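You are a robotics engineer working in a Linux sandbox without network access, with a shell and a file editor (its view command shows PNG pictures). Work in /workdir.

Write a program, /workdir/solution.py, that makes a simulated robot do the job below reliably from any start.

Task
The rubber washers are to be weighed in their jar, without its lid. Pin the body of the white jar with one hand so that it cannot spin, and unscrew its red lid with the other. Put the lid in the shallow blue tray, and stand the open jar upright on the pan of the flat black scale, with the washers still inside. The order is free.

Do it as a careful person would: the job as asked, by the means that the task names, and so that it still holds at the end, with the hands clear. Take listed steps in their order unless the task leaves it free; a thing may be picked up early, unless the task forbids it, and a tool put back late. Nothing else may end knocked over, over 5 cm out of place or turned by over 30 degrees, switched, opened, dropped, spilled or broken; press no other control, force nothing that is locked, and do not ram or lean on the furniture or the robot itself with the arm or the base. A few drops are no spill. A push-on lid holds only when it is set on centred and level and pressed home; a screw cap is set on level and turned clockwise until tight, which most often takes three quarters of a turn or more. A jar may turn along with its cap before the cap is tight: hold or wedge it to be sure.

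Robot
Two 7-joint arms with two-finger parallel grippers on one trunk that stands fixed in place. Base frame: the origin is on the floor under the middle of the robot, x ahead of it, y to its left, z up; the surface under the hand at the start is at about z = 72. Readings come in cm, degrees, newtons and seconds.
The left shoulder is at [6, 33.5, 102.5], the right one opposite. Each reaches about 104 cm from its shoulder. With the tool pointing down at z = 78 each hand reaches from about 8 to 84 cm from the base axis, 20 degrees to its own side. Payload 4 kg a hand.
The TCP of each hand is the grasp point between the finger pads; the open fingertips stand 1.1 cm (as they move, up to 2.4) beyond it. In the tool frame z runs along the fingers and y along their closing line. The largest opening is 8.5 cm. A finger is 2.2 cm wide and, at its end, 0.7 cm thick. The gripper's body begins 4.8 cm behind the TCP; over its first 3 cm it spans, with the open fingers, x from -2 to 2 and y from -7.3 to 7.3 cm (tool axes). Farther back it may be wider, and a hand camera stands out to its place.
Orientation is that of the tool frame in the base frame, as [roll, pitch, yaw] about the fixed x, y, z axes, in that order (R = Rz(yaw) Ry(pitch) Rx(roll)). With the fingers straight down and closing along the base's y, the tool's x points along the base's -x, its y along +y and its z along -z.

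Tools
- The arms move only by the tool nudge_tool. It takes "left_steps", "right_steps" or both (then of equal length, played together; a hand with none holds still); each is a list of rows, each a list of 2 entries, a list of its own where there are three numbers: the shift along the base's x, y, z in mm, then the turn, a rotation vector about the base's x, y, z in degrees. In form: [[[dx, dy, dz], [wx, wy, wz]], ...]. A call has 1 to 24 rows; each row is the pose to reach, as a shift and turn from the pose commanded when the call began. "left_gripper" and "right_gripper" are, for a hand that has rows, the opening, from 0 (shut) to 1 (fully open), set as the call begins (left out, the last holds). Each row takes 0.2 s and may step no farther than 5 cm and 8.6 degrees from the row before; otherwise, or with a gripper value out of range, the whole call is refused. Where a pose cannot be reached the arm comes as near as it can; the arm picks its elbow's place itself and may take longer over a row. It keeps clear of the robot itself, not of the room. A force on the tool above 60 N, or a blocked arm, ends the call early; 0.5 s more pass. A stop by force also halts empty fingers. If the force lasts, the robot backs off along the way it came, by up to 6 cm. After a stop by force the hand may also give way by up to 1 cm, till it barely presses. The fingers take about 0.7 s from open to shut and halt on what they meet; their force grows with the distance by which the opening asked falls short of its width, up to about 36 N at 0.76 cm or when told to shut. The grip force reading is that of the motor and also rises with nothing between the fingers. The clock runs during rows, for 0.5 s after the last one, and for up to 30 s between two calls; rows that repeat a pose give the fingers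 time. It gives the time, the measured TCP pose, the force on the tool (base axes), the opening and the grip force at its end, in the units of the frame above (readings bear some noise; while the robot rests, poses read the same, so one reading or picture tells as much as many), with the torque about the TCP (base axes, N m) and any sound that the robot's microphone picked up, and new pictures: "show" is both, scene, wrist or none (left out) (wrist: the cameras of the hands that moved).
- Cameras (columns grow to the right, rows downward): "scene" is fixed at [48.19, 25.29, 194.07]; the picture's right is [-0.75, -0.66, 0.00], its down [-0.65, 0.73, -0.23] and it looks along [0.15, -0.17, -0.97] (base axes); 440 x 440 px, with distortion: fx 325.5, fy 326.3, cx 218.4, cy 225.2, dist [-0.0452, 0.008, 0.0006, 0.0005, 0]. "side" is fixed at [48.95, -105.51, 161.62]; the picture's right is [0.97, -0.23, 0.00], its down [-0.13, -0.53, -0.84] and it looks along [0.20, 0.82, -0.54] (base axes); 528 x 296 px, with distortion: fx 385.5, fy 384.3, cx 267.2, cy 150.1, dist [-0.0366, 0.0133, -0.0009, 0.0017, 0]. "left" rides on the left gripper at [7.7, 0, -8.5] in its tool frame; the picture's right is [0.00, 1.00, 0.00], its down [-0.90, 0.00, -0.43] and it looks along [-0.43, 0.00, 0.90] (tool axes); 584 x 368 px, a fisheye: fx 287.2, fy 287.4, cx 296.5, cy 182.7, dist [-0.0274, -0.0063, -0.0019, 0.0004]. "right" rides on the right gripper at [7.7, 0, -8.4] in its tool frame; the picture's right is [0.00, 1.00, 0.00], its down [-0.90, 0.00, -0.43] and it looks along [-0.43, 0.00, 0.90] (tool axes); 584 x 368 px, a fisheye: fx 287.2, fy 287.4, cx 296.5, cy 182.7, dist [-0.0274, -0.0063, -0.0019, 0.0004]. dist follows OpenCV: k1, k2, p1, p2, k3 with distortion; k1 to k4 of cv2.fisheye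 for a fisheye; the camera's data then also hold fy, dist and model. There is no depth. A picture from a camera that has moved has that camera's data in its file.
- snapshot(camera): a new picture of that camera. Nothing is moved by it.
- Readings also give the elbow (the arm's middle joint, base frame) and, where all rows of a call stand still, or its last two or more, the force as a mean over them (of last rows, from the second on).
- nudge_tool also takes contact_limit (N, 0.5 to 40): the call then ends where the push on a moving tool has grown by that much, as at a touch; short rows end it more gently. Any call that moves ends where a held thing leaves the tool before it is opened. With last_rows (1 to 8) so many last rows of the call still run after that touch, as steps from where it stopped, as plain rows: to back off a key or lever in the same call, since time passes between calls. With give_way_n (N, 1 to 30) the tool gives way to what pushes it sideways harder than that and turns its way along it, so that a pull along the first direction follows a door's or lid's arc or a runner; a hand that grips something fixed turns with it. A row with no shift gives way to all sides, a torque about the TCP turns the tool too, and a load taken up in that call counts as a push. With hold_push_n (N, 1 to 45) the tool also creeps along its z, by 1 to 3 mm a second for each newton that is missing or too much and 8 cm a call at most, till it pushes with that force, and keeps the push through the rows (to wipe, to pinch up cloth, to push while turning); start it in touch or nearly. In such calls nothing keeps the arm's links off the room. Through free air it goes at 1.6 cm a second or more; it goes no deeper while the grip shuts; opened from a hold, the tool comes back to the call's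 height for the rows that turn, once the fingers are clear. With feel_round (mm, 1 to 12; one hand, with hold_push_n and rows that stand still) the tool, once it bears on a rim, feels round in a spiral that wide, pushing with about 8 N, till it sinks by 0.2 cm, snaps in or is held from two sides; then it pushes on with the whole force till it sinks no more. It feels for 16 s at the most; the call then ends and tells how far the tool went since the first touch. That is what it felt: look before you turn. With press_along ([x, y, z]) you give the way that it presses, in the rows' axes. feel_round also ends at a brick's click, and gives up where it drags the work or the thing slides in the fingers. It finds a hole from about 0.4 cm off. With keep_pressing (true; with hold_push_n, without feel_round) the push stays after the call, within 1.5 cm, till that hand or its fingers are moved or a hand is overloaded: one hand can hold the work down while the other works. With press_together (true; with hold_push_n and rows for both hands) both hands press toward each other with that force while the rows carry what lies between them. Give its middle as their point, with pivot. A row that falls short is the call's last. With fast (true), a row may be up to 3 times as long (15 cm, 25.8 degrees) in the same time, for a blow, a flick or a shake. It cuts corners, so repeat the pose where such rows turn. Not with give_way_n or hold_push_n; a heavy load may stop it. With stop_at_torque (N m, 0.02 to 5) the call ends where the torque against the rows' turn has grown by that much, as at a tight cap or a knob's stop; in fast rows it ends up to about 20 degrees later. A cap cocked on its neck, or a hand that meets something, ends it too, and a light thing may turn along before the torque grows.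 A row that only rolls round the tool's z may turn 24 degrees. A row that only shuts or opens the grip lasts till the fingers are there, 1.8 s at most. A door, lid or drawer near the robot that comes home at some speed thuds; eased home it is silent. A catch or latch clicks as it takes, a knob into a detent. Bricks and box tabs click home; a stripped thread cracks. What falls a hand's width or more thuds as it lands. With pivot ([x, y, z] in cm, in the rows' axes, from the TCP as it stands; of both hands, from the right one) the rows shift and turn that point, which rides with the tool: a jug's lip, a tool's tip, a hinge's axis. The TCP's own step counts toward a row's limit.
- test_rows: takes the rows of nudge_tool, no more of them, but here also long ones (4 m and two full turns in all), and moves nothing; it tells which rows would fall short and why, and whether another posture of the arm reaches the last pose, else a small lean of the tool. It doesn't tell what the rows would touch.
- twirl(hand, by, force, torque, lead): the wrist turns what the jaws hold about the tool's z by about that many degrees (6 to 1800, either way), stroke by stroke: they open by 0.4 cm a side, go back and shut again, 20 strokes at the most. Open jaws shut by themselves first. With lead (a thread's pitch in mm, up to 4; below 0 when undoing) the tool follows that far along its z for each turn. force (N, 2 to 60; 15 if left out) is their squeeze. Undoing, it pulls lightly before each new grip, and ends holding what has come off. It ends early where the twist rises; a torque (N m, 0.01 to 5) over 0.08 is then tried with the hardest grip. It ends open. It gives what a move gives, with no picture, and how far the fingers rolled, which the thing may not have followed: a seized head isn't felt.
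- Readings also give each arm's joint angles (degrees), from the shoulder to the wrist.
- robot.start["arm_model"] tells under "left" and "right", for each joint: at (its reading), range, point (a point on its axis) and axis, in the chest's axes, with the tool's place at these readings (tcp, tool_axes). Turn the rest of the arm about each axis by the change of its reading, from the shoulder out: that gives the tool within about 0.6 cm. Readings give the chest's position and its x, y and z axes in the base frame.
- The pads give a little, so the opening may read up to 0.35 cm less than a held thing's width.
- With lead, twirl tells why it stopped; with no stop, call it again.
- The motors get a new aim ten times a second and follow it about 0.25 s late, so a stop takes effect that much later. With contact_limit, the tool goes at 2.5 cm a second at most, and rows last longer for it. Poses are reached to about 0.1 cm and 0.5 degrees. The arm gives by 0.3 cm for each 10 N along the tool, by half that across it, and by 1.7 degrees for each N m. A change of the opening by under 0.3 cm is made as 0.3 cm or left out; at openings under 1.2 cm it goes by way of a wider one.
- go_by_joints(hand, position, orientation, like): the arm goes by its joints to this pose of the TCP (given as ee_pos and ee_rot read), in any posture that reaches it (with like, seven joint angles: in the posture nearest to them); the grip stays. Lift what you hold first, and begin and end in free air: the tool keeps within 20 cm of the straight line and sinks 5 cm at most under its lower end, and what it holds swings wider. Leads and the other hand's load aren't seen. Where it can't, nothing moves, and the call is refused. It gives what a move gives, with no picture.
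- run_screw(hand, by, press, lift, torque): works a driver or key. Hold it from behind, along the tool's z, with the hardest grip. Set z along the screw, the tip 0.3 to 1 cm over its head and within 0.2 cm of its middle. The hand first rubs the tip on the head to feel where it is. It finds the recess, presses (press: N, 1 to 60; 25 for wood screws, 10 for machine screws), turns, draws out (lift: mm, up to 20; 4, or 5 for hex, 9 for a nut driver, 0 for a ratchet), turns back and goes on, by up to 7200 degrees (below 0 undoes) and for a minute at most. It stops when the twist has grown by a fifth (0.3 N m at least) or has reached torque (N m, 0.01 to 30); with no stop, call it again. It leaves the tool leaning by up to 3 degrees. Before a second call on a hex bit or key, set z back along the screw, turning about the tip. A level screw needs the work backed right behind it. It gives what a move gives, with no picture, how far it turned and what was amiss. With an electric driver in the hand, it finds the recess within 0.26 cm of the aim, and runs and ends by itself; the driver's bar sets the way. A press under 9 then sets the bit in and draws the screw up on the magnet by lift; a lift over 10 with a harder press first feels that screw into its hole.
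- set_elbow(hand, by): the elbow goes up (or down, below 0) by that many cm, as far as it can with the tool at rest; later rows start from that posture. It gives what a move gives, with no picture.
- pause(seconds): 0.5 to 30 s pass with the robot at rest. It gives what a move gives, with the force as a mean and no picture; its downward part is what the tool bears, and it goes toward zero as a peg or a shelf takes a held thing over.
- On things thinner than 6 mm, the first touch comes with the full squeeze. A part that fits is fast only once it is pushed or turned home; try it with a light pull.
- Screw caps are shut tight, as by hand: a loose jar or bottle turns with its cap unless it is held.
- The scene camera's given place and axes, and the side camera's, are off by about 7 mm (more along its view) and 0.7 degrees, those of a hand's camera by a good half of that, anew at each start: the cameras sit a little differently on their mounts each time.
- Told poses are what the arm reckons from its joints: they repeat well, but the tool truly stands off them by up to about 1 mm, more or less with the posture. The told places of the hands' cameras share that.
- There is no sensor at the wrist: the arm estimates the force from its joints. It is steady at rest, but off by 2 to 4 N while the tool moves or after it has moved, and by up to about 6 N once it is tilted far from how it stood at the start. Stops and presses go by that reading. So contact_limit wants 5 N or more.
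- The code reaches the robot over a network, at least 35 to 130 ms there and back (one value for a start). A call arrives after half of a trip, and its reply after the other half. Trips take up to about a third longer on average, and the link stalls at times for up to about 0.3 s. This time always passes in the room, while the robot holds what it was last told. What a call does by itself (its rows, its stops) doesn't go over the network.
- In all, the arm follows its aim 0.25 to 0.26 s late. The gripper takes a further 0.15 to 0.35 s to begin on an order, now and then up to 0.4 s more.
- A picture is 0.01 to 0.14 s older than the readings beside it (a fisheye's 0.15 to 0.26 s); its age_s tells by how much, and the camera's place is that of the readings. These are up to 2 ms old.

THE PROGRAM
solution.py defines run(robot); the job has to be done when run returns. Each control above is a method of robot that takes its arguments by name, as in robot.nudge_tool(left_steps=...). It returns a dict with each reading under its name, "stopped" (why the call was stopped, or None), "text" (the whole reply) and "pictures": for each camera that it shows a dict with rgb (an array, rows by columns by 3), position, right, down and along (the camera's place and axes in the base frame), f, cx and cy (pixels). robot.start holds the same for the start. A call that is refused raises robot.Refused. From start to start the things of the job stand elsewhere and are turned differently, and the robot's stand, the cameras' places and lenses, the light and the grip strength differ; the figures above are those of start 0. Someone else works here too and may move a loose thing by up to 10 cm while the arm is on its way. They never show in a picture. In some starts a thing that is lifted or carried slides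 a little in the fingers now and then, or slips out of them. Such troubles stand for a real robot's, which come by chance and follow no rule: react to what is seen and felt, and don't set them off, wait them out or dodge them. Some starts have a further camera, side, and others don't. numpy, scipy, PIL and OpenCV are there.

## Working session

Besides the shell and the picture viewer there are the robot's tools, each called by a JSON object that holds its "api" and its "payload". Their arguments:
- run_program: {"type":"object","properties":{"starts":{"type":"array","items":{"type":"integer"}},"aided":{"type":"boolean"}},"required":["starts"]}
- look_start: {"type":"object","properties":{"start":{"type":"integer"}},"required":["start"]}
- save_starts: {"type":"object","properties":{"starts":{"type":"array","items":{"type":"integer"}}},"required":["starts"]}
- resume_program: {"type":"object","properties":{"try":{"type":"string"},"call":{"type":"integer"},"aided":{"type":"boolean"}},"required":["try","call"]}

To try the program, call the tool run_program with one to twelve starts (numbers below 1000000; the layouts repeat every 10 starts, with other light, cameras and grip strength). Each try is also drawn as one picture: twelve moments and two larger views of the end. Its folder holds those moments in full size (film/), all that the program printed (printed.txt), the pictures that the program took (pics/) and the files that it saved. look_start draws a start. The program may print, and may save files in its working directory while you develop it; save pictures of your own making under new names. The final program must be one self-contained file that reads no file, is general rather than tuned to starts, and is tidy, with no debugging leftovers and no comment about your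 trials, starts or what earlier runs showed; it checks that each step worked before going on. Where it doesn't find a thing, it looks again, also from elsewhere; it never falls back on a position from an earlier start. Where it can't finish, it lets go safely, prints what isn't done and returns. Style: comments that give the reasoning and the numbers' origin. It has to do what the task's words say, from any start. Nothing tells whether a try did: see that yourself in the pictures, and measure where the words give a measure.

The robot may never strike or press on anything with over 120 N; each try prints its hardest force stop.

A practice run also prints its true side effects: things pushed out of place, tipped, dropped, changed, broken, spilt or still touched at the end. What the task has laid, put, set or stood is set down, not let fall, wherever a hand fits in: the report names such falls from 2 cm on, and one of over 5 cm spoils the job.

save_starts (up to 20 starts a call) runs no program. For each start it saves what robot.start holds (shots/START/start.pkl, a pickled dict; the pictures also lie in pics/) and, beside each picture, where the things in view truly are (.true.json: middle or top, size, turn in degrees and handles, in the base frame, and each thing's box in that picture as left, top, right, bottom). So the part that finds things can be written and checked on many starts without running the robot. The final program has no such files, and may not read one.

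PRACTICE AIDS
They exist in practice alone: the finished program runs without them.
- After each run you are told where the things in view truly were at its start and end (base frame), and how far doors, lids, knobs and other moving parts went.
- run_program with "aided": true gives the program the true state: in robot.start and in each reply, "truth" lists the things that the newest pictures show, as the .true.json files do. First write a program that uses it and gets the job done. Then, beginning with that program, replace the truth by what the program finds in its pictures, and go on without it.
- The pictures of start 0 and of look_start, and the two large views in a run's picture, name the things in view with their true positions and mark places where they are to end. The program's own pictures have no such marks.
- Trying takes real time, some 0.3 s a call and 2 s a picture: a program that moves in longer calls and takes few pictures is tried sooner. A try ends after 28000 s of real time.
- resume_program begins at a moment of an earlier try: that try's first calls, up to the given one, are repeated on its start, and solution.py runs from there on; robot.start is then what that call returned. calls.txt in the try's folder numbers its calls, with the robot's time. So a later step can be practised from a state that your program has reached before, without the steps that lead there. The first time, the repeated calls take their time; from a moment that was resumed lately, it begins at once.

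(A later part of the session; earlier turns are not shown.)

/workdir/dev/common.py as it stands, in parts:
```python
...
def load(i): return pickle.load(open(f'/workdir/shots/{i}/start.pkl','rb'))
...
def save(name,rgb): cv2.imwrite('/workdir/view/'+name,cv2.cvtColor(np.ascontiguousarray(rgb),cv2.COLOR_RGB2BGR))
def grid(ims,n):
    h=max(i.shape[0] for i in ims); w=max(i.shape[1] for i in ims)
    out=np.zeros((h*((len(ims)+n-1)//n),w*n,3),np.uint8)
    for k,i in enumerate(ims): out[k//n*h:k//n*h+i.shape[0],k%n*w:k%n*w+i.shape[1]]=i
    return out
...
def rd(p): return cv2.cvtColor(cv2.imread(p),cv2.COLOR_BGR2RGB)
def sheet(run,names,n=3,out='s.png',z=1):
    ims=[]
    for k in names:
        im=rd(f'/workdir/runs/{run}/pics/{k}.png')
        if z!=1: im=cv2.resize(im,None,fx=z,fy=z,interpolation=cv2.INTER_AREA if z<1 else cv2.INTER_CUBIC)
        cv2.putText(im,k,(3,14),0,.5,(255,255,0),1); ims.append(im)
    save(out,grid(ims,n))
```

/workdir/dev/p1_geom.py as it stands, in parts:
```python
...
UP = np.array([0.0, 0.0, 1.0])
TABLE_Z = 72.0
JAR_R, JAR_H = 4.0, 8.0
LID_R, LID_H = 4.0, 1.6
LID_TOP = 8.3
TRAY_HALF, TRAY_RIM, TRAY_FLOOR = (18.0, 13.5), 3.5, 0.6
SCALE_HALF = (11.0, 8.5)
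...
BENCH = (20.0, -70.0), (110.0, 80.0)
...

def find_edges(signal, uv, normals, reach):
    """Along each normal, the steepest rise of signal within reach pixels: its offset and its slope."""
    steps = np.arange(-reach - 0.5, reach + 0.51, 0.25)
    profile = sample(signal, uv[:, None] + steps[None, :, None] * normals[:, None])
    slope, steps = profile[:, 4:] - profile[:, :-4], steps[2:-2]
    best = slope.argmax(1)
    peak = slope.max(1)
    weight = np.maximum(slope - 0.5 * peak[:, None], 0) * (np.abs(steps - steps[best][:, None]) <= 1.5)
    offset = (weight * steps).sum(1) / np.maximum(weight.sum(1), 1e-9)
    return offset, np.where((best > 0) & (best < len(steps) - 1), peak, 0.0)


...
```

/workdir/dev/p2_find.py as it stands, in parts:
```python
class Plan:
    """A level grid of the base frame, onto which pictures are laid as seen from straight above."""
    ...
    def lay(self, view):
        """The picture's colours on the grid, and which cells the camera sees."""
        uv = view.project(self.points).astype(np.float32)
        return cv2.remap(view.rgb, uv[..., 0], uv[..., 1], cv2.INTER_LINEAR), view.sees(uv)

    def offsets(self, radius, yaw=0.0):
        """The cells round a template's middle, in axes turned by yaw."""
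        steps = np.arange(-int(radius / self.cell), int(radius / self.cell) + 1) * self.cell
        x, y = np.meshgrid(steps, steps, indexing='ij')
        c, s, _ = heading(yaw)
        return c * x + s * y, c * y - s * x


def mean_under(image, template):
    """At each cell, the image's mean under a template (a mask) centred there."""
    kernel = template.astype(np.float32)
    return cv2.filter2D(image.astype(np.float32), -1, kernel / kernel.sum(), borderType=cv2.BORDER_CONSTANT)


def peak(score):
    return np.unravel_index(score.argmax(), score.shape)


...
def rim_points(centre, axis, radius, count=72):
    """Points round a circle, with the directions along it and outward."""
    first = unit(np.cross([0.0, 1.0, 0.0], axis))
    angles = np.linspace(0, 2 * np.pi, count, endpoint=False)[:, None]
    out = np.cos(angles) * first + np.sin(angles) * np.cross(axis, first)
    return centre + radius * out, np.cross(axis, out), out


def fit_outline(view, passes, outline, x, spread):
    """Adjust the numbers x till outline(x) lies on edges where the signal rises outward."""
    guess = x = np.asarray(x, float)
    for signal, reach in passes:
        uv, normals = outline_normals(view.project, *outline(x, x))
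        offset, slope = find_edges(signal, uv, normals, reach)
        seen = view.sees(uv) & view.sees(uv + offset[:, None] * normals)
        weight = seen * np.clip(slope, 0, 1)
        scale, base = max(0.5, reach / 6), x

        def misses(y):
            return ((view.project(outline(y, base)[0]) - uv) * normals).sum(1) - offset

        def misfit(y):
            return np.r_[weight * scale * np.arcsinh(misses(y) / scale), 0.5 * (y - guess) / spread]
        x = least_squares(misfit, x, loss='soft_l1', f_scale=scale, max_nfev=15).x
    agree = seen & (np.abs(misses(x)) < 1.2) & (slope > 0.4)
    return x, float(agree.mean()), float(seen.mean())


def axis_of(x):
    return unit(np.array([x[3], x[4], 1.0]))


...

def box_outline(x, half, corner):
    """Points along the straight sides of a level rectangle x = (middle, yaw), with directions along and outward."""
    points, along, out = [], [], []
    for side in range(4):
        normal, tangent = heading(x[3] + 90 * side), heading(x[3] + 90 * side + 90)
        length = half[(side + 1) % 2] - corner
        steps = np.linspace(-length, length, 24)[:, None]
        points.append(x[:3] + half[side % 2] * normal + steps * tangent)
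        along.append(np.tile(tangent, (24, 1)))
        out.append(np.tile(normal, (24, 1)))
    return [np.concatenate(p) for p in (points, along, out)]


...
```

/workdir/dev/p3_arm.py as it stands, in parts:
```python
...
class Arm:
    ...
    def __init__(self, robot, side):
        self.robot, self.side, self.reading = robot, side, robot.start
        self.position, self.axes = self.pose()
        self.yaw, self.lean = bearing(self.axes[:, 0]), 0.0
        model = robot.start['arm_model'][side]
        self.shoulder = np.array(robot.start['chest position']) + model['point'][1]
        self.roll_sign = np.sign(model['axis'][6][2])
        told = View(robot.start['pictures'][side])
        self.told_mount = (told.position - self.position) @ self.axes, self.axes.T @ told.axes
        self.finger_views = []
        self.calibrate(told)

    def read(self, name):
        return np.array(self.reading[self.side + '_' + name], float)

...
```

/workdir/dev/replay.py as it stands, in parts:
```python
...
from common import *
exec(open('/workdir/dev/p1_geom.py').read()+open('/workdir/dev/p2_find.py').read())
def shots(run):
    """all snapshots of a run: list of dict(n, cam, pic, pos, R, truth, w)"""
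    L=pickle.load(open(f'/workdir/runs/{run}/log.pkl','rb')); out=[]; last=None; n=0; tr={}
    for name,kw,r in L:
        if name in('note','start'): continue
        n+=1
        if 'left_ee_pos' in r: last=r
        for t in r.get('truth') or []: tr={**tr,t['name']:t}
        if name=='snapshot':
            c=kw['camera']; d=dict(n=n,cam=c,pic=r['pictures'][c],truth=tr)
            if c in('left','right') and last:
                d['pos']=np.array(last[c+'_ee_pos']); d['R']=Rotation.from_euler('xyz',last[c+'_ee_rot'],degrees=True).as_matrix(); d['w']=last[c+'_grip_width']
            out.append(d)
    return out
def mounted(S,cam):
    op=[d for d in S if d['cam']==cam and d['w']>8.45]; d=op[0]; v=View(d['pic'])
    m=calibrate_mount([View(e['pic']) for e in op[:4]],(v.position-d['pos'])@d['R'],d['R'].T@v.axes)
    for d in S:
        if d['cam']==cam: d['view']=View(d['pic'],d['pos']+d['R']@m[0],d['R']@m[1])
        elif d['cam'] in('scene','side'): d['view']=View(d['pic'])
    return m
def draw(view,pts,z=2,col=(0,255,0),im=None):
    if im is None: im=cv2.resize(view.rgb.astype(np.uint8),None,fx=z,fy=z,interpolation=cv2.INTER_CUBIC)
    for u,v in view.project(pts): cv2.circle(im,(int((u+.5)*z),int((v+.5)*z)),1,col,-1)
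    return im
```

```bash
cd /workdir/runs; grep -h EXTRA 010_*/trace.txt | sort | uniq -c | head; grep -H "STOP" 010_*/trace.txt | grep -v touch | cut -c1-330| head; grep -H "pull" 010_*/trace.txt | awk '{printf "%s %s/%s  ", substr($1,10,1),$4,$5}'; echo; sed -n 8,90p 010_start9/trace.txt | cut -c1-150
```

```text
1 7.40/0.20  1 7.90/0.19  1 7.70/0.31  1 0.80/0.48  2 8.90/0.18  2 9.20/0.25  2 8.20/0.24  2 -0.80/0.55  4 9.70/0.25  4 5.80/0.28  4 8.60/0.29  4 3.70/0.42  5 10.80/0.25  5 8.60/0.18  5 8.90/0.28  5 -0.60/0.43  6 8.80/0.24  6 8.00/0.26  6 6.90/0.29  6 1.60/0.42  8 7.00/0.27  8 6.80/0.30  8 5.10/0.32  8 3.30/0.39  9 7.00/0.02  9 6.60/0.15  9 5.00/0.12  9 6.20/0.22  9 3.90/0.25  9 4.40/0.29  9 5.90/0.05  9 6.90/0.03  9 5.90/0.06  9 7.60/0.05  9 6.10/0.25  9 7.60/0.03  
  # scale [79.06, -32.42, 83.81, 180.86] 0.67
  # tray [71.26, 27.07, 75.23, 84.91] 1.00
1 7.0 r 22 [47.92, -25.68, 104.55] [-179.8, 0.1, 28.1] F [-0.2, 1.2, 1.5] w 8.53 0 q [-12, 19, -30, 86, 10, 78, 9] 
2 8.3 r 4 [47.92, -25.7, 104.05] [-179.8, 0.1, 0.8] F [0.9, 0.6, 0.2] w 8.53 0 q [-9, 19, -26, 87, 8, 76, -17] 
3 11.0 r 8 [60.03, -32.68, 98.78] [179.7, -49.7, 1.2] F [-1.2, 1.4, 0.2] w 8.53 0 q [15, 15, 18, 127, 28, -12, -28] 
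      TRUE white cement pack [88.8, -10.5, 75.0] None None
  # scale [79.14, -30.94, 83.34, 180.07] 0.61
6 16.3 r 10 [56.11, -6.08, 88.32] [-180.0, -67.9, 30.0] F [1.0, -0.1, -0.1] w 8.53 0 q [39, 48, 18, 138, 8, -74, -13] 
  # lid [64.09, 0.09, 80.31] 0.94
9 19.6 r 5 [58.98, -2.8, 80.29] [-179.9, -68.0, 29.9] F [0.0, -0.1, -1.0] w 8.53 0 q [41, 62, 15, 128, 2, -76, -14] 
  # lid [64.07, 0.03, 80.38] 0.97
12 24.8 r 14 [63.72, -0.21, 76.4] [-179.9, -67.9, 29.9] F [0.9, -0.1, 0.0] w 8.53 0 q [41, 67, 15, 116, 1, -70, -15] 
  # at jar [64.05, -0.03, 80.4] 0.83 [0.0, -0.01, 1.0]
15 28.2 r 1 [63.68, -0.23, 76.43] [-179.9, -67.9, 29.9] F [0.8, -0.3, -0.1] w 7.84 46 q [41, 67, 15, 116, 1, -70, -15] 
  # work place [56.07, 0.83, 72.58]
16 29.4 r 3 [63.74, -0.19, 77.62] [-179.9, -67.9, 29.9] F [0.3, 0.9, -1.8] w 7.84 45 q [41, 65, 16, 116, 2, -68, -15] 
      TRUE washer jar [64.1, 0.0, 77.2] -70.0 0
      TRUE washer jar lid [64.1, 0.0, 80.7] -70.0 0
17 31.2 r 6 [55.84, 0.41, 77.63] [-180.0, -67.8, 60.1] F [1.9, -0.8, 0.1] w 7.84 46 q [31, 67, 23, 119, 43, -84, -14] 
      TRUE washer jar [56.1, 0.9, 76.0] -44.0 0
      TRUE washer jar lid [56.1, 0.9, 79.5] -44.0 0
18 32.6 r 20 [55.88, 0.5, 77.62] [179.6, -67.8, 60.4] F [2.4, -1.1, 0.6] w 7.84 46 q [31, 67, 23, 119, 43, -84, -14] STOP touch
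19 34.1 r 20 [55.87, 0.5, 77.62] [179.5, -67.9, 60.4] F [1.4, -1.0, 0.9] w 7.84 45 q [30, 67, 23, 119, 43, -84, -13] STOP touch
20 34.9 r 1 [55.88, 0.5, 77.62] [179.6, -67.8, 60.4] F [1.4, -1.0, 0.8] w 7.84 46 q [30, 67, 23, 119, 43, -84, -13] 
  # lower True
  # pinned [56.2, 0.98, 80.38] 0.74 [0.0, -0.02, 1.0] [56.08, 0.85, 81.62]
23 41.2 l 22 [42.39, 17.7, 105.5] [180.0, 0.1, -28.8] F [-0.5, -1.9, 1.8] w 8.53 0 q [9, 13, -18, 90, 4, 77, 2] 
24 44.5 l 13 [42.39, 17.74, 104.01] [-179.8, -0.1, 59.8] F [1.5, -0.2, 0.6] w 8.53 0 q [19, 13, -4, 93, 1, 74, -84] 
25 46.9 l 9 [65.25, 27.69, 102.17] [-179.7, 0.1, 60.1] F [-0.7, -1.0, 0.6] w 8.53 0 q [5, 42, 1, 49, 0, 89, -65] 
  # tray [70.71, 28.52, 74.95, 85.1] 0.70
28 51.0 l 9 [59.22, 6.12, 92.38] [-179.7, 24.8, 60.0] F [-1.7, -0.8, 0.5] w 8.53 0 q [10, 50, -10, 58, -17, 79, -73] 
29 52.7 l 5 [57.2, 2.79, 85.45] [-180.0, 25.1, 95.0] F [0.8, 0.1, 0.2] w 8.53 0 q [16, 43, -5, 86, -28, 44, -94] 
  # left sees [56.1, 0.95, 80.35] 1.00
32 57.0 l 10 [57.22, 2.69, 85.4] [179.9, 25.0, 24.9] F [-1.7, 0.5, 1.5] w 8.53 0 q [17, 64, -15, 42, -6, 91, -50] 
  # left sees [56.15, 0.96, 80.34] 1.00
35 59.8 l 2 [56.17, 0.99, 82.59] [179.9, 24.9, 25.1] F [-0.8, 0.8, 1.2] w 8.53 0 q [18, 65, -15, 45, -6, 87, -50] 
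  # stroke [56.16, 0.93, 80.36] 1.00
38 62.8 l 6 [56.31, 0.88, 80.7] [179.3, 24.9, 24.8] F [0.1, -0.2, 6.7] w 8.6 2 q [18, 66, -15, 46, -6, 84, -50] 
39 64.7 l 1 [56.37, 0.99, 80.96] [178.9, 24.8, 24.8] F [-0.2, 1.8, 10.2] w 8.0 46 q [18, 66, -15, 47, -6, 84, -49] 
40 67.3 l 10 [55.95, 0.83, 80.86] [179.9, 25.4, 92.6] F [-3.5, 1.0, 8.1] w 7.92 43 q [16, 47, -7, 88, -30, 38, -91] 
      TRUE washer jar [55.9, 0.4, 76.0] -41.0 0
      TRUE washer jar lid [55.9, 0.4, 79.6] 12.0 0
42 69.4 l 2 [55.88, 0.88, 80.88] [-179.9, 25.3, 92.9] F [-2.1, 1.7, 2.0] w 7.92 43 q [17, 47, -7, 88, -30, 38, -91] 
      TRUE washer jar lid [55.9, 0.5, 79.6] 12.0 1
  # pull 7.00 0.02
44 71.3 l 1 [55.9, 0.85, 80.86] [179.9, 25.3, 92.8] F [-3.5, 2.1, 8.7] w 7.92 43 q [17, 47, -7, 88, -30, 38, -91] 
      TRUE washer jar lid [55.9, 0.4, 79.6] 12.0 0
45 72.5 l 1 [56.13, 1.01, 80.59] [-179.8, 24.9, 94.7] F [-0.9, 2.2, 5.6] w 8.53 0 q [17, 47, -6, 89, -30, 37, -92] 
      TRUE washer jar [55.9, 0.4, 76.0] -43.0 0
      TRUE washer jar lid [55.9, 0.4, 79.6] 10.0 0
46 73.8 l 3 [56.13, 0.93, 82.57] [179.8, 24.8, 94.8] F [0.2, -0.8, 0.5] w 8.53 0 q [17, 45, -7, 88, -28, 38, -95] 
      TRUE washer jar [55.9, 0.6, 76.2] -43.0 0
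      TRUE washer jar lid [55.9, 0.6, 79.8] 10.0 0
47 76.4 l 10 [56.17, 0.92, 82.53] [179.9, 24.8, 24.8] F [-0.2, -1.0, 1.6] w 8.53 0 q [18, 65, -15, 45, -6, 86, -50] 
  # stroke [55.93, 0.56, 80.57] 0.99
50 79.5 l 6 [56.14, 0.63, 80.79] [179.4, 24.8, 24.9] F [0.8, 0.5, 5.2] w 8.56 1 q [18, 66, -15, 47, -6, 84, -50] 
      TRUE washer jar [55.8, 0.5, 76.0] -43.0 0
      TRUE washer jar lid [55.8, 0.5, 79.6] 10.0 1
51 81.2 l 1 [56.29, 0.66, 80.98] [179.1, 24.8, 24.8] F [2.0, 1.5, 6.6] w 8.04 45 q [18, 66, -15, 46, -6, 84, -50] 
      TRUE washer jar lid [55.9, 0.5, 79.6] 10.0 0
52 83.8 l 10 [56.01, 0.67, 81.08] [179.7, 25.1, 94.4] F [-2.2, 4.0, 9.0] w 8.04 45 q [17, 47, -8, 89, -28, 36, -94] 
      TRUE washer jar [56.0, 0.1, 76.0] -44.0 1
      TRUE washer jar lid [56.0, 0.2, 79.7] 79.0 1
54 85.8 l 2 [55.99, 0.73, 81.22] [179.7, 25.0, 94.4] F [-0.7, 3.2, 2.9] w 8.04 45 q [17, 47, -8, 89, -28, 36, -94] 
      TRUE washer jar [56.0, 0.2, 76.2] -44.0 1
      TRUE washer jar lid [56.0, 0.3, 79.9] 79.0 1
  # pull 6.60 0.15
56 87.7 l 1 [55.99, 0.64, 81.08] [179.7, 25.1, 94.4] F [-2.1, 3.9, 7.9] w 8.04 45 q [17, 47, -8, 89, -29, 36, -94] 
      TRUE washer jar lid [56.1, 0.1, 79.7] 79.0 1
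57 88.9 l 1 [55.97, 0.69, 80.81] [-179.5, 25.1, 95.1] F [0.0, 2.6, 4.6] w 8.6 2 q [16, 47, -8, 88, -29, 37, -94] 
      TRUE washer jar lid [56.0, 0.3, 79.9] 79.0 1
58 90.1 l 3 [55.92, 0.56, 82.77] [-179.7, 25.0, 95.1] F [0.7, 0.4, 0.7] w 8.53 0 q [17, 45, -7, 88, -28, 39, -96] 
      TRUE washer jar [55.8, 0.5, 76.3] -44.0 1
      TRUE washer jar lid [55.9, 0.5, 79.9] 79.0 1
59 92.7 l 10 [55.93, 0.51, 82.72] [179.9, 25.0, 25.1] F [0.6, 0.1, 1.3] w 8.53 0 q [18, 65, -15, 45, -6, 86, -51] 
  # stroke [55.9, 0.43, 80.72] 0.99
62 95.8 l 6 [56.0, 0.31, 81.08] [179.2, 25.1, 24.6] F [-0.8, -0.8, 7.4] w 8.6 2 q [18, 66, -15, 46, -6, 84, -50] 
      TRUE washer jar [55.8, 0.5, 76.1] -44.0 1
      TRUE washer jar lid [55.8, 0.5, 79.7] 79.0 1
63 97.7 l 1 [56.12, 0.46, 81.28] [179.0, 25.0, 24.5] F [-1.4, 1.5, 10.5] w 8.0 45 q [18, 66, -15, 46, -6, 84, -50] 
      TRUE washer jar [55.9, 0.3, 76.0] -45.0 1
      TRUE washer jar lid [55.9, 0.3, 79.7] 78.0 1
64 100.3 l 10 [55.96, 0.54, 81.4] [179.6, 25.2, 94.2] F [-0.2, 3.0, 9.3] w 8.0 46 q [17, 47, -8, 89, -28, 36, -94] 
```

```bash
cd /workdir/dev; python3 -c "
from common import *
ims=[]
for k in (0,7,1,2,5,9):
    f=sorted(glob.glob(f'/workdir/runs/010_start{k}/pics/*right.png'))[1]; ims.append(rd(f)[:300,100:480])
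save('s.png',grid(ims,3))"; grep -H "scale" ../runs/010_*/trace.txt | grep -v again | cut -c1-100
```

```text
../runs/010_start0/trace.txt:      TRUE kitchen scale pan [85.8, -31.0, 83.8] -90.0 None
../runs/010_start0/trace.txt:  # scale [83.16, -29.63, 83.8, 182.5] 0.76
../runs/010_start0/trace.txt:    to_scale = np.r_[(self.scale[:3] - top)[:2], 0]
../runs/010_start1/trace.txt:      TRUE kitchen scale pan [75.8, -26.0, 83.8] -90.0 None
../runs/010_start1/trace.txt:  # scale [73.45, -25.83, 83.8, 180.92] 0.71
../runs/010_start1/trace.txt:  # scale [74.21, -25.97, 83.23, 179.87] 0.60
../runs/010_start1/trace.txt:  # scale [74.45, -27.86, 83.0, 180.08] 0.69
../runs/010_start2/trace.txt:      TRUE kitchen scale pan [80.8, -36.0, 83.8] -90.0 None
../runs/010_start2/trace.txt:  # scale [78.32, -37.73, 83.8, 180.74] 0.72
../runs/010_start2/trace.txt:  # scale [79.19, -36.03, 83.35, 180.11] 0.70
../runs/010_start2/trace.txt:  # scale [79.25, -36.39, 83.64, 180.59] 0.80
../runs/010_start4/trace.txt:      TRUE kitchen scale pan [80.8, -31.0, 83.8] -90.0 None
../runs/010_start4/trace.txt:  # scale [78.26, -32.41, 83.81, 181.52] 0.85
../runs/010_start4/trace.txt:  # scale [79.16, -31.06, 83.4, 179.89] 0.85
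../runs/010_start4/trace.txt:  # scale [79.23, -31.43, 83.56, 180.74] 0.82
../runs/010_start5/trace.txt:      TRUE kitchen scale pan [80.8, -31.0, 83.8] -90.0 None
../runs/010_start5/trace.txt:  # scale [79.86, -31.65, 83.79, 180.67] 0.80
../runs/010_start5/trace.txt:  # scale [79.23, -30.69, 83.76, 180.59] 0.72
../runs/010_start5/trace.txt:  # scale [79.11, -30.86, 84.07, 180.67] 0.82
../runs/010_start6/trace.txt:      TRUE kitchen scale pan [80.8, -31.0, 83.8] -90.0 None
../runs/010_start6/trace.txt:  # scale [77.96, -31.26, 83.76, 182.03] 0.80
../runs/010_start6/trace.txt:  # scale [79.21, -30.95, 83.38, 179.97] 0.85
../runs/010_start6/trace.txt:  # scale [79.22, -31.22, 83.78, 180.98] 0.83
../runs/010_start7/trace.txt:      TRUE kitchen scale pan [80.8, -26.0, 83.8] -90.0 None
../runs/010_start7/trace.txt:  # scale [80.08, -27.42, 83.79, 181.38] 0.76
../runs/010_start7/trace.txt:    to_scale = np.r_[(self.scale[:3] - top)[:2], 0]
../runs/010_start8/trace.txt:      TRUE kitchen scale pan [80.8, -31.0, 83.8] -90.0 None
../runs/010_start8/trace.txt:  # scale [79.26, -30.22, 83.78, 180.41] 0.83
../runs/010_start8/trace.txt:  # scale [79.12, -30.86, 83.43, 180.23] 0.82
../runs/010_start8/trace.txt:  # scale [79.25, -31.21, 83.56, 180.84] 0.83
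../runs/010_start9/trace.txt:      TRUE kitchen scale pan [80.8, -31.0, 83.8] -90.0 None
../runs/010_start9/trace.txt:  # scale [79.06, -32.42, 83.81, 180.86] 0.67
../runs/010_start9/trace.txt:  # scale [79.14, -30.94, 83.34, 180.07] 0.61
```

View /workdir/view/s.png

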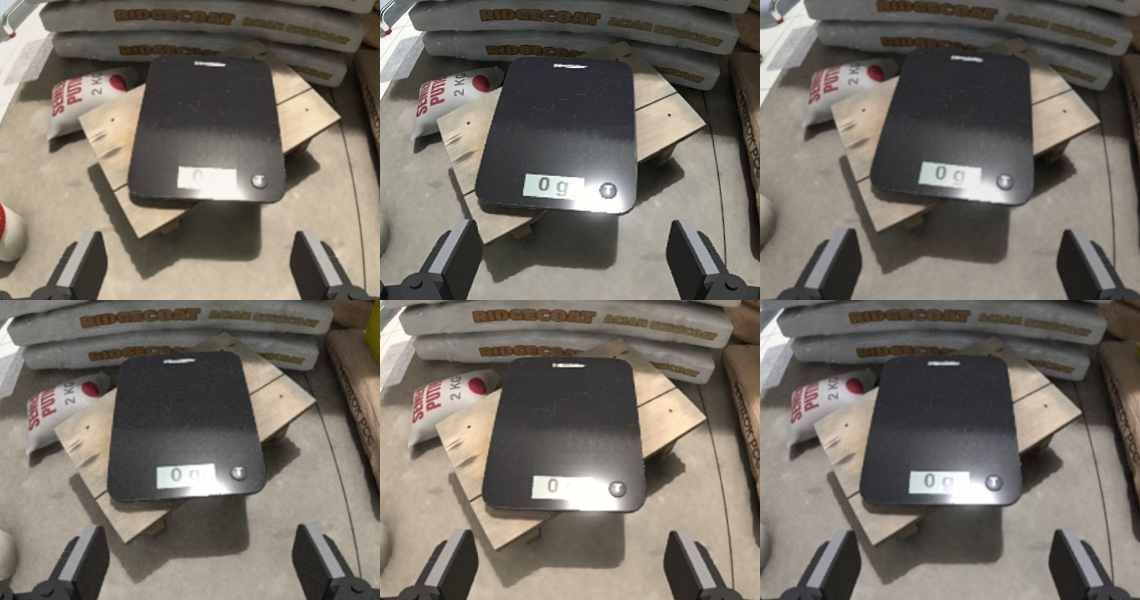

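```bash
cd /workdir/dev; python3 - <<'E'
from common import *
sheet('009_start3',['105_left','116_left','120_right','124_right','129_right','138_right','142_right','125_scene','143_scene'],3,z=0.8)
for k in (1,4,8,9):
    L=pickle.load(open(f'/workdir/runs/010_start{k}/log.pkl','rb'))
    o=[]
    for i,(n,a,r) in enumerate(L):
        if n=='note' and a[0]=='pull':
            b,c=L[i-3][2],L[i-1][2]
            o.append((round(c['right_ee_pos'][2]-b['right_ee_pos'][2],2),round(c['right_wrist_force'][2]-b['right_wrist_force'][2],1)))
    print(k,o[:6])
E
```

```text
1 [(0.18, 3.2), (0.18, 3.8), (0.3, 4.1), (0.0, 0.0)]
4 [(0.25, 4.3), (0.29, 5.3), (0.26, 4.5), (0.0, -0.2)]
8 [(0.28, 3.9), (0.29, 4.4), (0.31, 4.4), (0.01, -0.1)]
9 [(0.01, 0.2), (0.18, 2.6), (0.14, 3.5), (0.2, 4.4), (0.24, 4.1), (0.28, 2.9)]
```

View /workdir/view/s.png

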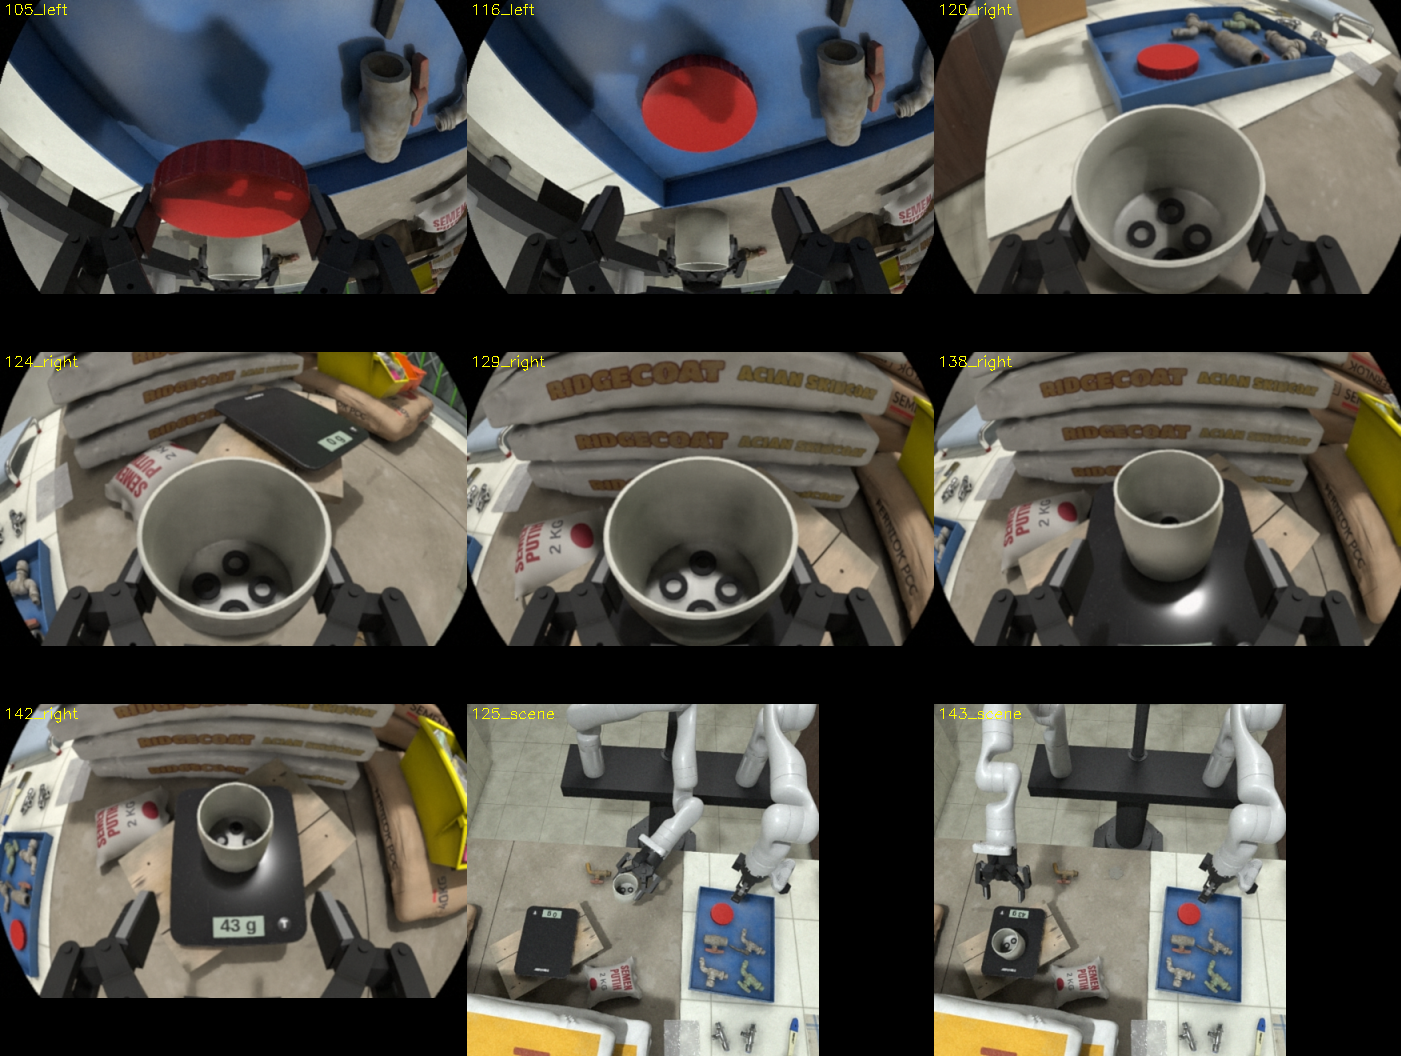

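```bash
cd /workdir/dev; python3 - <<'E'
import pickle
L=pickle.load(open('/workdir/runs/010_start4/log.pkl','rb'))
s=L[0][2]; print(s['arm_model']['right']['range'], s['arm_model']['left']['range'])
ks=set()
import glob
for f in glob.glob('/workdir/runs/010_*/log.pkl'):
  for n,a,r in pickle.load(open(f,'rb')):
    if r:
        for k in r:
            if not k.startswith(('left_','right_','chest')) or 'allow' in k:
                if k not in ks: ks.add(k); print(k, '=>', str(r[k])[:200] if k not in('pictures','truth','arm_model') else '')
s=open('p1_geom.py').read()
s=s.replace("def find_edges(signal, uv, normals, reach):","def find_edges(signal, uv, normals, reach, line=False):")
s=s.replace("slope, steps = profile[:, 4:] - profile[:, :-4], steps[2:-2]","slope, steps = profile[:, 2:-2] if line else profile[:, 4:] - profile[:, :-4], steps[2:-2]")
s=s.replace("JAR_R, JAR_H = 4.0, 8.0","RIM_R, JAR_H = 3.88, 8.0")
open('p1_geom.py','w').write(s)
s=open('p2_find.py').read()
s=s.replace("def fit_outline(view, passes, outline, x, spread):","def fit_outline(view, passes, outline, x, spread, line=False):").replace("find_edges(signal, uv, normals, reach)","find_edges(signal, uv, normals, reach, line)")
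s=s.replace("def box_outline(",'''def thin_lines(light, width):
    """How far each pixel stands out as part of a bright line that is about width pixels wide."""
    light = cv2.GaussianBlur(light, (0, 0), max(0.5, 0.3 * width))
    return cv2.GaussianBlur(light, (0, 0), 0.5) - cv2.GaussianBlur(light, (0, 0), max(1.5, width))


def spot_rim(view, z):
    """Where on the level z the picture best shows a bright ring of the open jar's size, and how well (0 to 1)."""
    plan = Plan(*BENCH, z, 0.25)
    rgb, seen = plan.lay(view)
    bright = np.clip(thin_lines(np.log(rgb.min(2) + 15), 2.0) / 0.04, -1, 1) * seen
    radius = np.hypot(*plan.offsets(5))
    score = mean_under(cv2.dilate(bright, np.ones((2, 2))), np.abs(radius - RIM_R) < 0.15)
    return plan.points[peak(score)], float(score.max())


def fit_rim(view, top, height_spread=1.0, tilt_spread=1e-3):
    """The middle of the open jar's rim and its axis; with the share of the rim that fits."""
    cm = view.focal[0] / np.linalg.norm(view.position - top)
    signal = thin_lines(np.log(view.rgb.min(2) + 15), 0.2 * cm) / 0.03
    passes = [(signal, max(2.0, r * cm)) for r in (1.0, 0.5, 0.2, 0.1)]
    x, agree, _ = fit_outline(view, passes, lambda x, _: rim_points(x[:3], axis_of(x), RIM_R), np.r_[top, 0, 0],
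                              [3, 3, height_spread, tilt_spread, tilt_spread], line=True)
    return x[:3], axis_of(x), agree


def box_outline(''',1)
open('p2_find.py','w').write(s)
E
cat > t_rim.py <<'E'
from replay import *
import sys
for k in (1,2,4,5,6,8):
    S=shots(f'010_start{k}'); mounted(S,'right'); mounted(S,'left'); print('start',k)
    for d in S:
        if d['n']<95 or d['cam']=='left': continue
        v=d['view']; t=np.array(d['truth']['washer jar']['centre'])+4*UP
        g,sc=spot_rim(v,t[2]); x,a,ag=fit_rim(v,g,1.0 if d['cam']=='right' else .05, .1 if d['cam']=='right' else 1e-3)
        o=[]
        for z in (80,90,91.8):
            if abs(z-t[2])>3:
                g2,s2=spot_rim(v,z); o.append((round(s2,2),round(fit_rim(v,g2,1.0 if d['cam']=='right' else .05)[2],2)))
        if k<3 or ag<.7 or sc<.6: print(' ',d['n'],d['cam'],round(sc,2),(x-t).round(2),round(ag,2),a[:2].round(2),'wrong level',o)
E
python3 t_rim.py
```

```text
[[-175.0, 175.0], [-126.0, 126.0], [-175.0, 175.0], [2.0, 145.0], [-175.0, 175.0], [-117.0, 117.0], [-175.0, 175.0]] [[-175.0, 175.0], [-126.0, 126.0], [-175.0, 175.0], [2.0, 145.0], [-175.0, 175.0], [-117.0, 117.0], [-175.0, 175.0]]
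stopped => None
text => time_s: 0.0
left_ee_pos: [47.43, 26.48, 106.2]
left_ee_rot: [-180.0, 0.0, -180.0]
left_wrist_force: [0.0, 0.0, 0.0]
left_torque: [0.0, 0.0, 0.0]
left_grip_width: 8.53
left_grip_force: 0.1
left_joint a
time_s => 0.0
truth => 
pictures => 
arm_model => 
right joints allow a turn about the tool's z of => [180.0, -230.0]
taken => 
stopped in row 16 (right hand) => the force on the tool changed by as much as was asked; the commanded pose now lies on the row's line, as far along as the tool got
stopped in row 4 (right hand) => the force on the tool changed by as much as was asked; the commanded pose now lies on the row's line, as far along as the tool got
left joints allow a turn about the tool's z of => [210.0, -210.0]
stopped in row 13 (left hand) => the force on the tool changed by as much as was asked; the commanded pose now lies on the row's line, as far along as the tool got
stopped in row 5 (left hand) => the force on the tool changed by as much as was asked; the commanded pose now lies on the row's line, as far along as the tool got
stopped in row 13 (right hand) => the force on the tool changed by as much as was asked; the commanded pose now lies on the row's line, as far along as the tool got
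stopped in row 6 (right hand) => the force on the tool changed by as much as was asked; the commanded pose now lies on the row's line, as far along as the tool got
stopped in row 14 (right hand) => the force on the tool changed by as much as was asked; the commanded pose now lies on the row's line, as far along as the tool got
stopped in row 5 (right hand) => the force on the tool changed by as much as was asked; the commanded pose now lies on the row's line, as far along as the tool got
stopped in row 12 (left hand) => the force on the tool changed by as much as was asked; the commanded pose now lies on the row's line, as far along as the tool got
stopped in row 9 (right hand) => the force on the tool changed by as much as was asked; the commanded pose now lies on the row's line, as far along as the tool got
stopped in row 15 (right hand) => the force on the tool changed by as much as was asked; the commanded pose now lies on the row's line, as far along as the tool got
stopped in row 2 (right hand) => the force on the tool changed by as much as was asked; the commanded pose now lies on the row's line, as far along as the tool got
stopped in row 14 (left hand) => the force on the tool changed by as much as was asked; the commanded pose now lies on the row's line, as far along as the tool got
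stopped in row 4 (left hand) => the force on the tool changed by as much as was asked; the commanded pose now lies on the row's line, as far along as the tool got
stopped in row 11 (right hand) => the force on the tool changed by as much as was asked; the commanded pose now lies on the row's line, as far along as the tool got
stopped in row 6 (left hand) => the force on the tool changed by as much as was asked (hand on the other arm); the commanded pose now lies on the row's line, as far along as the tool got
stopped in row 11 (left hand) => the force on the tool changed by as much as was asked; the commanded pose now lies on the row's line, as far along as the tool got
stopped in row 8 (right hand) => the force on the tool changed by as much as was asked; the commanded pose now lies on the row's line, as far along as the tool got
start 1
  99 right 0.92 [ 0.33  0.41 -0.55] 0.96 [-0.   -0.02] wrong level [(0.29, 0.22), (0.27, 0.43)]
  103 right 0.85 [ 0.39 -0.45 -0.53] 0.93 [-0.01  0.  ] wrong level [(0.75, 0.42), (0.82, 0.31)]
  104 scene 0.97 [-0.37  0.15 -0.  ] 0.62 [-0. -0.] wrong level [(0.98, 0.85), (0.99, 0.79)]
  105 side 1.0 [ 0.99 37.47 -0.  ] 1.0 [ 0. -0.] wrong level [(0.94, 0.68), (0.99, 0.99)]
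  108 right 0.85 [-2.4   6.81  0.01] 0.31 [-0.05  0.11] wrong level [(0.89, 0.38), (0.83, 0.47)]
  116 right 0.84 [ 0.23 24.63 -0.13] 0.6 [0.03 0.01] wrong level [(0.88, 0.47)]
  119 right 0.82 [-5.82  8.56  1.97] 0.31 [-0.16  0.17] wrong level [(0.8, 0.43)]
  120 scene 0.92 [-1.958e+01  8.073e+01 -1.000e-02] 0.86 [-0.  0.] wrong level [(1.0, 0.99)]
  121 side 1.0 [ 0.   -0.84  0.  ] 0.86 [ 0. -0.] wrong level [(0.99, 0.71)]
start 2
  98 right 0.83 [ 0.32  0.46 -0.57] 0.99 [-0.  0.] wrong level [(0.52, 0.54), (0.39, 0.33)]
  102 right 0.92 [ 0.45 -0.32 -0.54] 0.97 [-0.01  0.  ] wrong level [(0.84, 0.51), (0.84, 0.29)]
  103 scene 1.0 [-0.6  -1.33 -0.01] 0.61 [-0. -0.] wrong level [(0.98, 0.75), (1.0, 0.76)]
  104 side 0.99 [-0.39  0.51 -0.01] 0.64 [-0. -0.] wrong level [(0.88, 0.58), (1.0, 1.0)]
  107 right 0.88 [-1.67  9.42 -0.56] 0.43 [-0.01  0.22] wrong level [(0.87, 0.38), (0.79, 0.24)]
  115 right 0.84 [ 1.000e-02 -1.394e+01  6.600e-01] 0.43 [-0.01 -0.09] wrong level [(0.88, 0.74)]
  118 right 0.84 [-4.52  9.65  1.64] 0.49 [0.11 0.  ] wrong level [(0.86, 0.6)]
  119 scene 0.91 [-0.78 -1.56 -0.01] 0.58 [-0. -0.] wrong level [(1.0, 0.83)]
  120 side 0.98 [-0.    0.08 -0.01] 0.72 [-0. -0.] wrong level [(0.88, 0.58)]
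start 4
  102 right 0.84 [ -4.6  -18.45   3.07] 0.44 [-0.   -0.11] wrong level [(0.77, 0.42)]
  103 scene 0.98 [-1.2  -1.16 -0.01] 0.53 [-0. -0.] wrong level [(1.0, 0.89)]
  118 right 0.8 [  8.97 -12.46  -0.39] 0.46 [0.18 0.02] wrong level [(0.92, 0.92)]
  119 scene 1.0 [-0.67 -1.23 -0.01] 0.61 [-0. -0.] wrong level [(0.96, 0.6)]
start 5
  103 scene 0.93 [ 1.35 -1.28 -0.  ] 0.54 [-0. -0.] wrong level [(1.0, 0.97), (1.0, 0.69)]
  118 right 0.86 [-4.99  8.96  2.47] 0.35 [-0.08  0.11] wrong level [(0.87, 0.31)]
  119 scene 0.97 [ 0.5 -0.4 -0. ] 0.51 [-0. -0.] wrong level [(1.0, 0.99)]
start 6
  103 scene 0.97 [ 3.710e+00  3.364e+01 -1.000e-02] 0.64 [-0.  0.] wrong level [(1.0, 0.85), (1.0, 0.76)]
  107 right 0.86 [-1.45  9.04 -0.22] 0.42 [0.08 0.03] wrong level [(0.81, 0.57), (0.83, 0.43)]
  118 right 0.83 [-4.66  9.32  1.48] 0.39 [0.03 0.04] wrong level [(0.78, 0.36)]
  119 scene 1.0 [-1.11  0.   -0.  ] 0.53 [-0. -0.] wrong level [(1.0, 1.0)]
start 8
  103 scene 0.97 [ 0.69  0.78 -0.01] 0.47 [-0. -0.] wrong level [(1.0, 0.89), (1.0, 0.93)]
  104 side 0.92 [ 0.12  0.87 -0.01] 0.64 [-0. -0.] wrong level [(0.97, 0.6), (0.99, 0.99)]
  115 right 0.84 [ 2.75 28.7  -2.82] 0.53 [-0.13 -0.02] wrong level [(0.84, 0.68)]
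  118 right 0.82 [ 12.93 -17.14   1.08] 0.46 [-0.01 -0.08] wrong level [(0.88, 0.33)]
  120 side 1.0 [ 0.24  0.63 -0.01] 0.65 [-0. -0.] wrong level [(0.96, 0.65)]
```

```bash
cd /workdir/dev; python3 - <<'E'
s=open('p2_find.py').read()
i=s.index("def spot_rim"); j=s.index("def fit_rim")
s=s[:i]+'''def spot_rim(view, z):
    """Where on the level z the picture best shows a bright ring of the open jar's size: the best few places."""
    plan = Plan(*BENCH, z, 0.25)
    rgb, seen = plan.lay(view)
    light = np.log(rgb.min(2) + 15) * seen
    a, b = plan.offsets(5)
    off_rim, sector = np.hypot(a, b) - RIM_R, np.degrees(np.arctan2(b, a)) % 360 // 30
    score = 0
    for k in range(12):
        inside, rim, outside = (mean_under(light, (sector == k) & (np.abs(off_rim - r) < 0.2)) for r in (-0.7, 0, 0.7))
        score = score + np.clip(rim - inside, -0.15, 0.15) + np.clip(rim - outside, -0.15, 0.15)
    guesses = []
    for _ in range(3):
        i, j = peak(score)
        guesses.append((plan.points[i, j], score[i, j] / 3.6))
        score[max(i - 8, 0):i + 9, max(j - 8, 0):j + 9] = -9
    return guesses


'''+s[j:]
open('p2_find.py','w').write(s)
E
sed -i 's/RIM_R, JAR_H = 3.88/RIM_R, JAR_H = 3.57/' p1_geom.py
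cat > t_rim.py <<'E'
from replay import *
np.set_printoptions(suppress=True)
for k in (1,2,4,5,6,8):
    S=shots(f'010_start{k}'); mounted(S,'right'); mounted(S,'left'); print('start',k)
    for d in S:
        if d['n']<95 or d['cam'] in('left','side'): continue
        v=d['view']; t=np.array(d['truth']['washer jar']['centre'])+4*UP; o=[]
        for g,sc in spot_rim(v,t[2]):
            x,a,ag=fit_rim(v,g,1.0 if d['cam']=='right' else .05, .1 if d['cam']=='right' else 1e-3)
            o.append(f'{sc:.2f} {(x-t).round(2) if np.linalg.norm(x-t)<3 else "far"} {ag:.2f}')
        print(' ',d['n'],d['cam'],' | '.join(o))
E
python3 t_rim.py
```

```text
start 1
  99 right 0.69 [ 0.1   0.03 -0.  ] 0.94 | 0.51 far 0.64 | 0.45 far 0.46
  103 right 0.95 [ 0.09 -0.13  0.02] 0.94 | 0.59 far 0.39 | 0.45 far 0.57
  104 scene 0.83 [-0.06 -0.09  0.01] 0.96 | 0.67 far 0.86 | 0.58 far 0.53
  108 right 0.95 [ 0.04  0.   -0.03] 1.00 | 0.57 far 0.38 | 0.49 far 0.46
  116 right 1.00 [ 0.06 -0.05  0.03] 1.00 | 0.51 far 0.33 | 0.50 far 0.60
  119 right 0.94 [ 0.04 -0.01  0.13] 1.00 | 0.56 far 0.40 | 0.48 far 0.42
  120 scene 0.93 [-0.43 -0.16 -0.  ] 0.99 | 0.60 far 0.75 | 0.56 far 0.47
start 2
  98 right 0.94 [0.05 0.03 0.02] 0.99 | 0.46 far 0.40 | 0.43 far 0.39
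  102 right 0.97 [ 0.06 -0.01  0.06] 0.97 | 0.46 far 0.36 | 0.41 far 0.47
  103 scene 0.88 [-0.39 -1.65  0.  ] 1.00 | 0.77 far 0.89 | 0.56 far 0.46
  107 right 0.98 [ 0.01 -0.   -0.01] 1.00 | 0.53 far 0.36 | 0.47 far 0.28
  115 right 1.00 [-0.    0.02  0.06] 1.00 | 0.55 far 0.61 | 0.54 far 0.31
  118 right 0.99 [-0.03  0.03  0.18] 1.00 | 0.58 far 0.47 | 0.52 far 0.39
  119 scene 0.93 [-0.46 -1.71  0.01] 0.94 | 0.70 far 0.88 | 0.55 far 0.46
start 4
  98 right 0.91 [-0.    0.04  0.08] 0.96 | 0.44 far 0.58 | 0.40 far 0.46
  102 right 0.91 [ 0.08 -0.02  0.08] 1.00 | 0.49 far 0.39 | 0.43 far 0.32
  103 scene 0.82 [-1.01 -1.44  0.01] 1.00 | 0.67 far 0.86 | 0.48 far 0.49
  107 right 1.00 [0.08 0.03 0.16] 1.00 | 0.45 far 0.51 | 0.43 far 0.14
  115 right 1.00 [-0.   -0.04  0.18] 1.00 | 0.50 far 0.32 | 0.50 far 0.39
  118 right 1.00 [ 0.   -0.06  0.26] 1.00 | 0.50 far 0.39 | 0.47 far 0.39
  119 scene 0.92 [-0.47 -1.45  0.02] 0.93 | 0.66 far 0.85 | 0.49 far 0.54
start 5
  98 right 0.67 [0.03 0.1  0.21] 0.93 | 0.49 far 0.50 | 0.44 far 0.44
  102 right 0.96 [-0.01  0.05  0.13] 0.96 | 0.46 far 0.39 | 0.42 far 0.86
  103 scene 0.93 [ 1.21 -0.89 -0.  ] 1.00 | 0.86 far 0.94 | 0.52 far 0.51
  107 right 0.96 [-0.02  0.17  0.22] 1.00 | 0.54 far 0.33 | 0.45 far 0.57
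  115 right 0.99 [-0.    0.11  0.27] 1.00 | 0.57 far 0.58 | 0.48 far 0.33
  118 right 1.00 [0.1  0.17 0.36] 1.00 | 0.50 far 0.38 | 0.48 far 0.58
  119 scene 0.89 [ 0.73 -0.74 -0.  ] 0.97 | 0.83 far 0.92 | 0.47 far 0.50
start 6
  98 right 0.68 [-0.03 -0.03  0.12] 0.97 | 0.52 far 0.49 | 0.43 far 0.72
  102 right 0.99 [ 0.06 -0.1   0.09] 1.00 | 0.46 far 0.33 | 0.42 far 0.26
  103 scene 0.91 [-0.94 -0.86 -0.  ] 1.00 | 0.66 far 0.99 | 0.50 far 0.51
  107 right 1.00 [ 0.01 -0.02  0.08] 1.00 | 0.55 far 0.42 | 0.44 far 0.29
  115 right 1.00 [-0.05 -0.03  0.16] 1.00 | 0.49 far 0.54 | 0.47 far 0.33
  118 right 0.99 [ 0.01 -0.04  0.23] 1.00 | 0.47 far 0.54 | 0.46 far 0.44
  119 scene 0.93 [-0.93 -0.33 -0.  ] 1.00 | 0.57 far 0.85 | 0.53 far 0.47
start 8
  98 right 0.71 [ 0.06 -0.05  0.1 ] 0.96 | 0.50 far 0.51 | 0.45 far 0.49
  102 right 0.97 [ 0.08 -0.07  0.08] 1.00 | 0.45 far 0.53 | 0.41 far 0.26
  103 scene 0.92 [0.45 0.68 0.  ] 0.99 | 0.84 far 0.94 | 0.50 far 0.38
  107 right 1.00 [-0.   -0.01  0.13] 1.00 | 0.57 far 0.29 | 0.49 far 0.32
  115 right 0.97 [-0.06  0.01  0.13] 1.00 | 0.56 far 0.61 | 0.51 far 0.56
  118 right 1.00 [-0.03  0.03  0.22] 1.00 | 0.48 far 0.35 | 0.46 far 0.44
  119 scene 0.92 [0.23 0.74 0.  ] 1.00 | 0.80 far 0.90 | 0.51 far 0.49
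```

```bash
cd /workdir/dev; sed -i 's/RIM_R, JAR_H = 3.57/RIM_R, JAR_H = 3.59/; s/(18.0, 13.5), 3.5, 0.6/(18.0, 13.5), 3.5, 0.3/' p1_geom.py
python3 - <<'E'
from replay import *
np.set_printoptions(suppress=True)
# tray model check in a hand view, against truth
S=shots('010_start4'); mounted(S,'right'); mounted(S,'left')
ims=[]
for d in [d for d in S if d['cam']=='left'][:1]+[d for d in S if d['n']==98]:
    v=d['view']; t=d['truth']['stock tray']; print(t)
    x=np.r_[t['centre'][:2],75.5,t['yaw']]
    im=draw(v,box_outline(x,TRAY_HALF,0)[0],2); im=draw(v,box_outline(x-[0,0,3.5,0],TRAY_HALF,0)[0],2,(255,255,0),im); ims.append(im)
save('s.png',grid(ims,1))
E
```

```text
{'name': 'stock tray', 'centre': [69.7, 30.4, 73.7], 'size': [36.0, 27.0, 3.5], 'yaw': -92.0, 'tilt': 0, 'foot_top_z': [72.0, 75.5]}
{'name': 'stock tray', 'centre': [69.7, 30.4, 73.7], 'size': [36.0, 27.0, 3.5], 'yaw': -92.0, 'tilt': 0, 'foot_top_z': [72.0, 75.5]}
```

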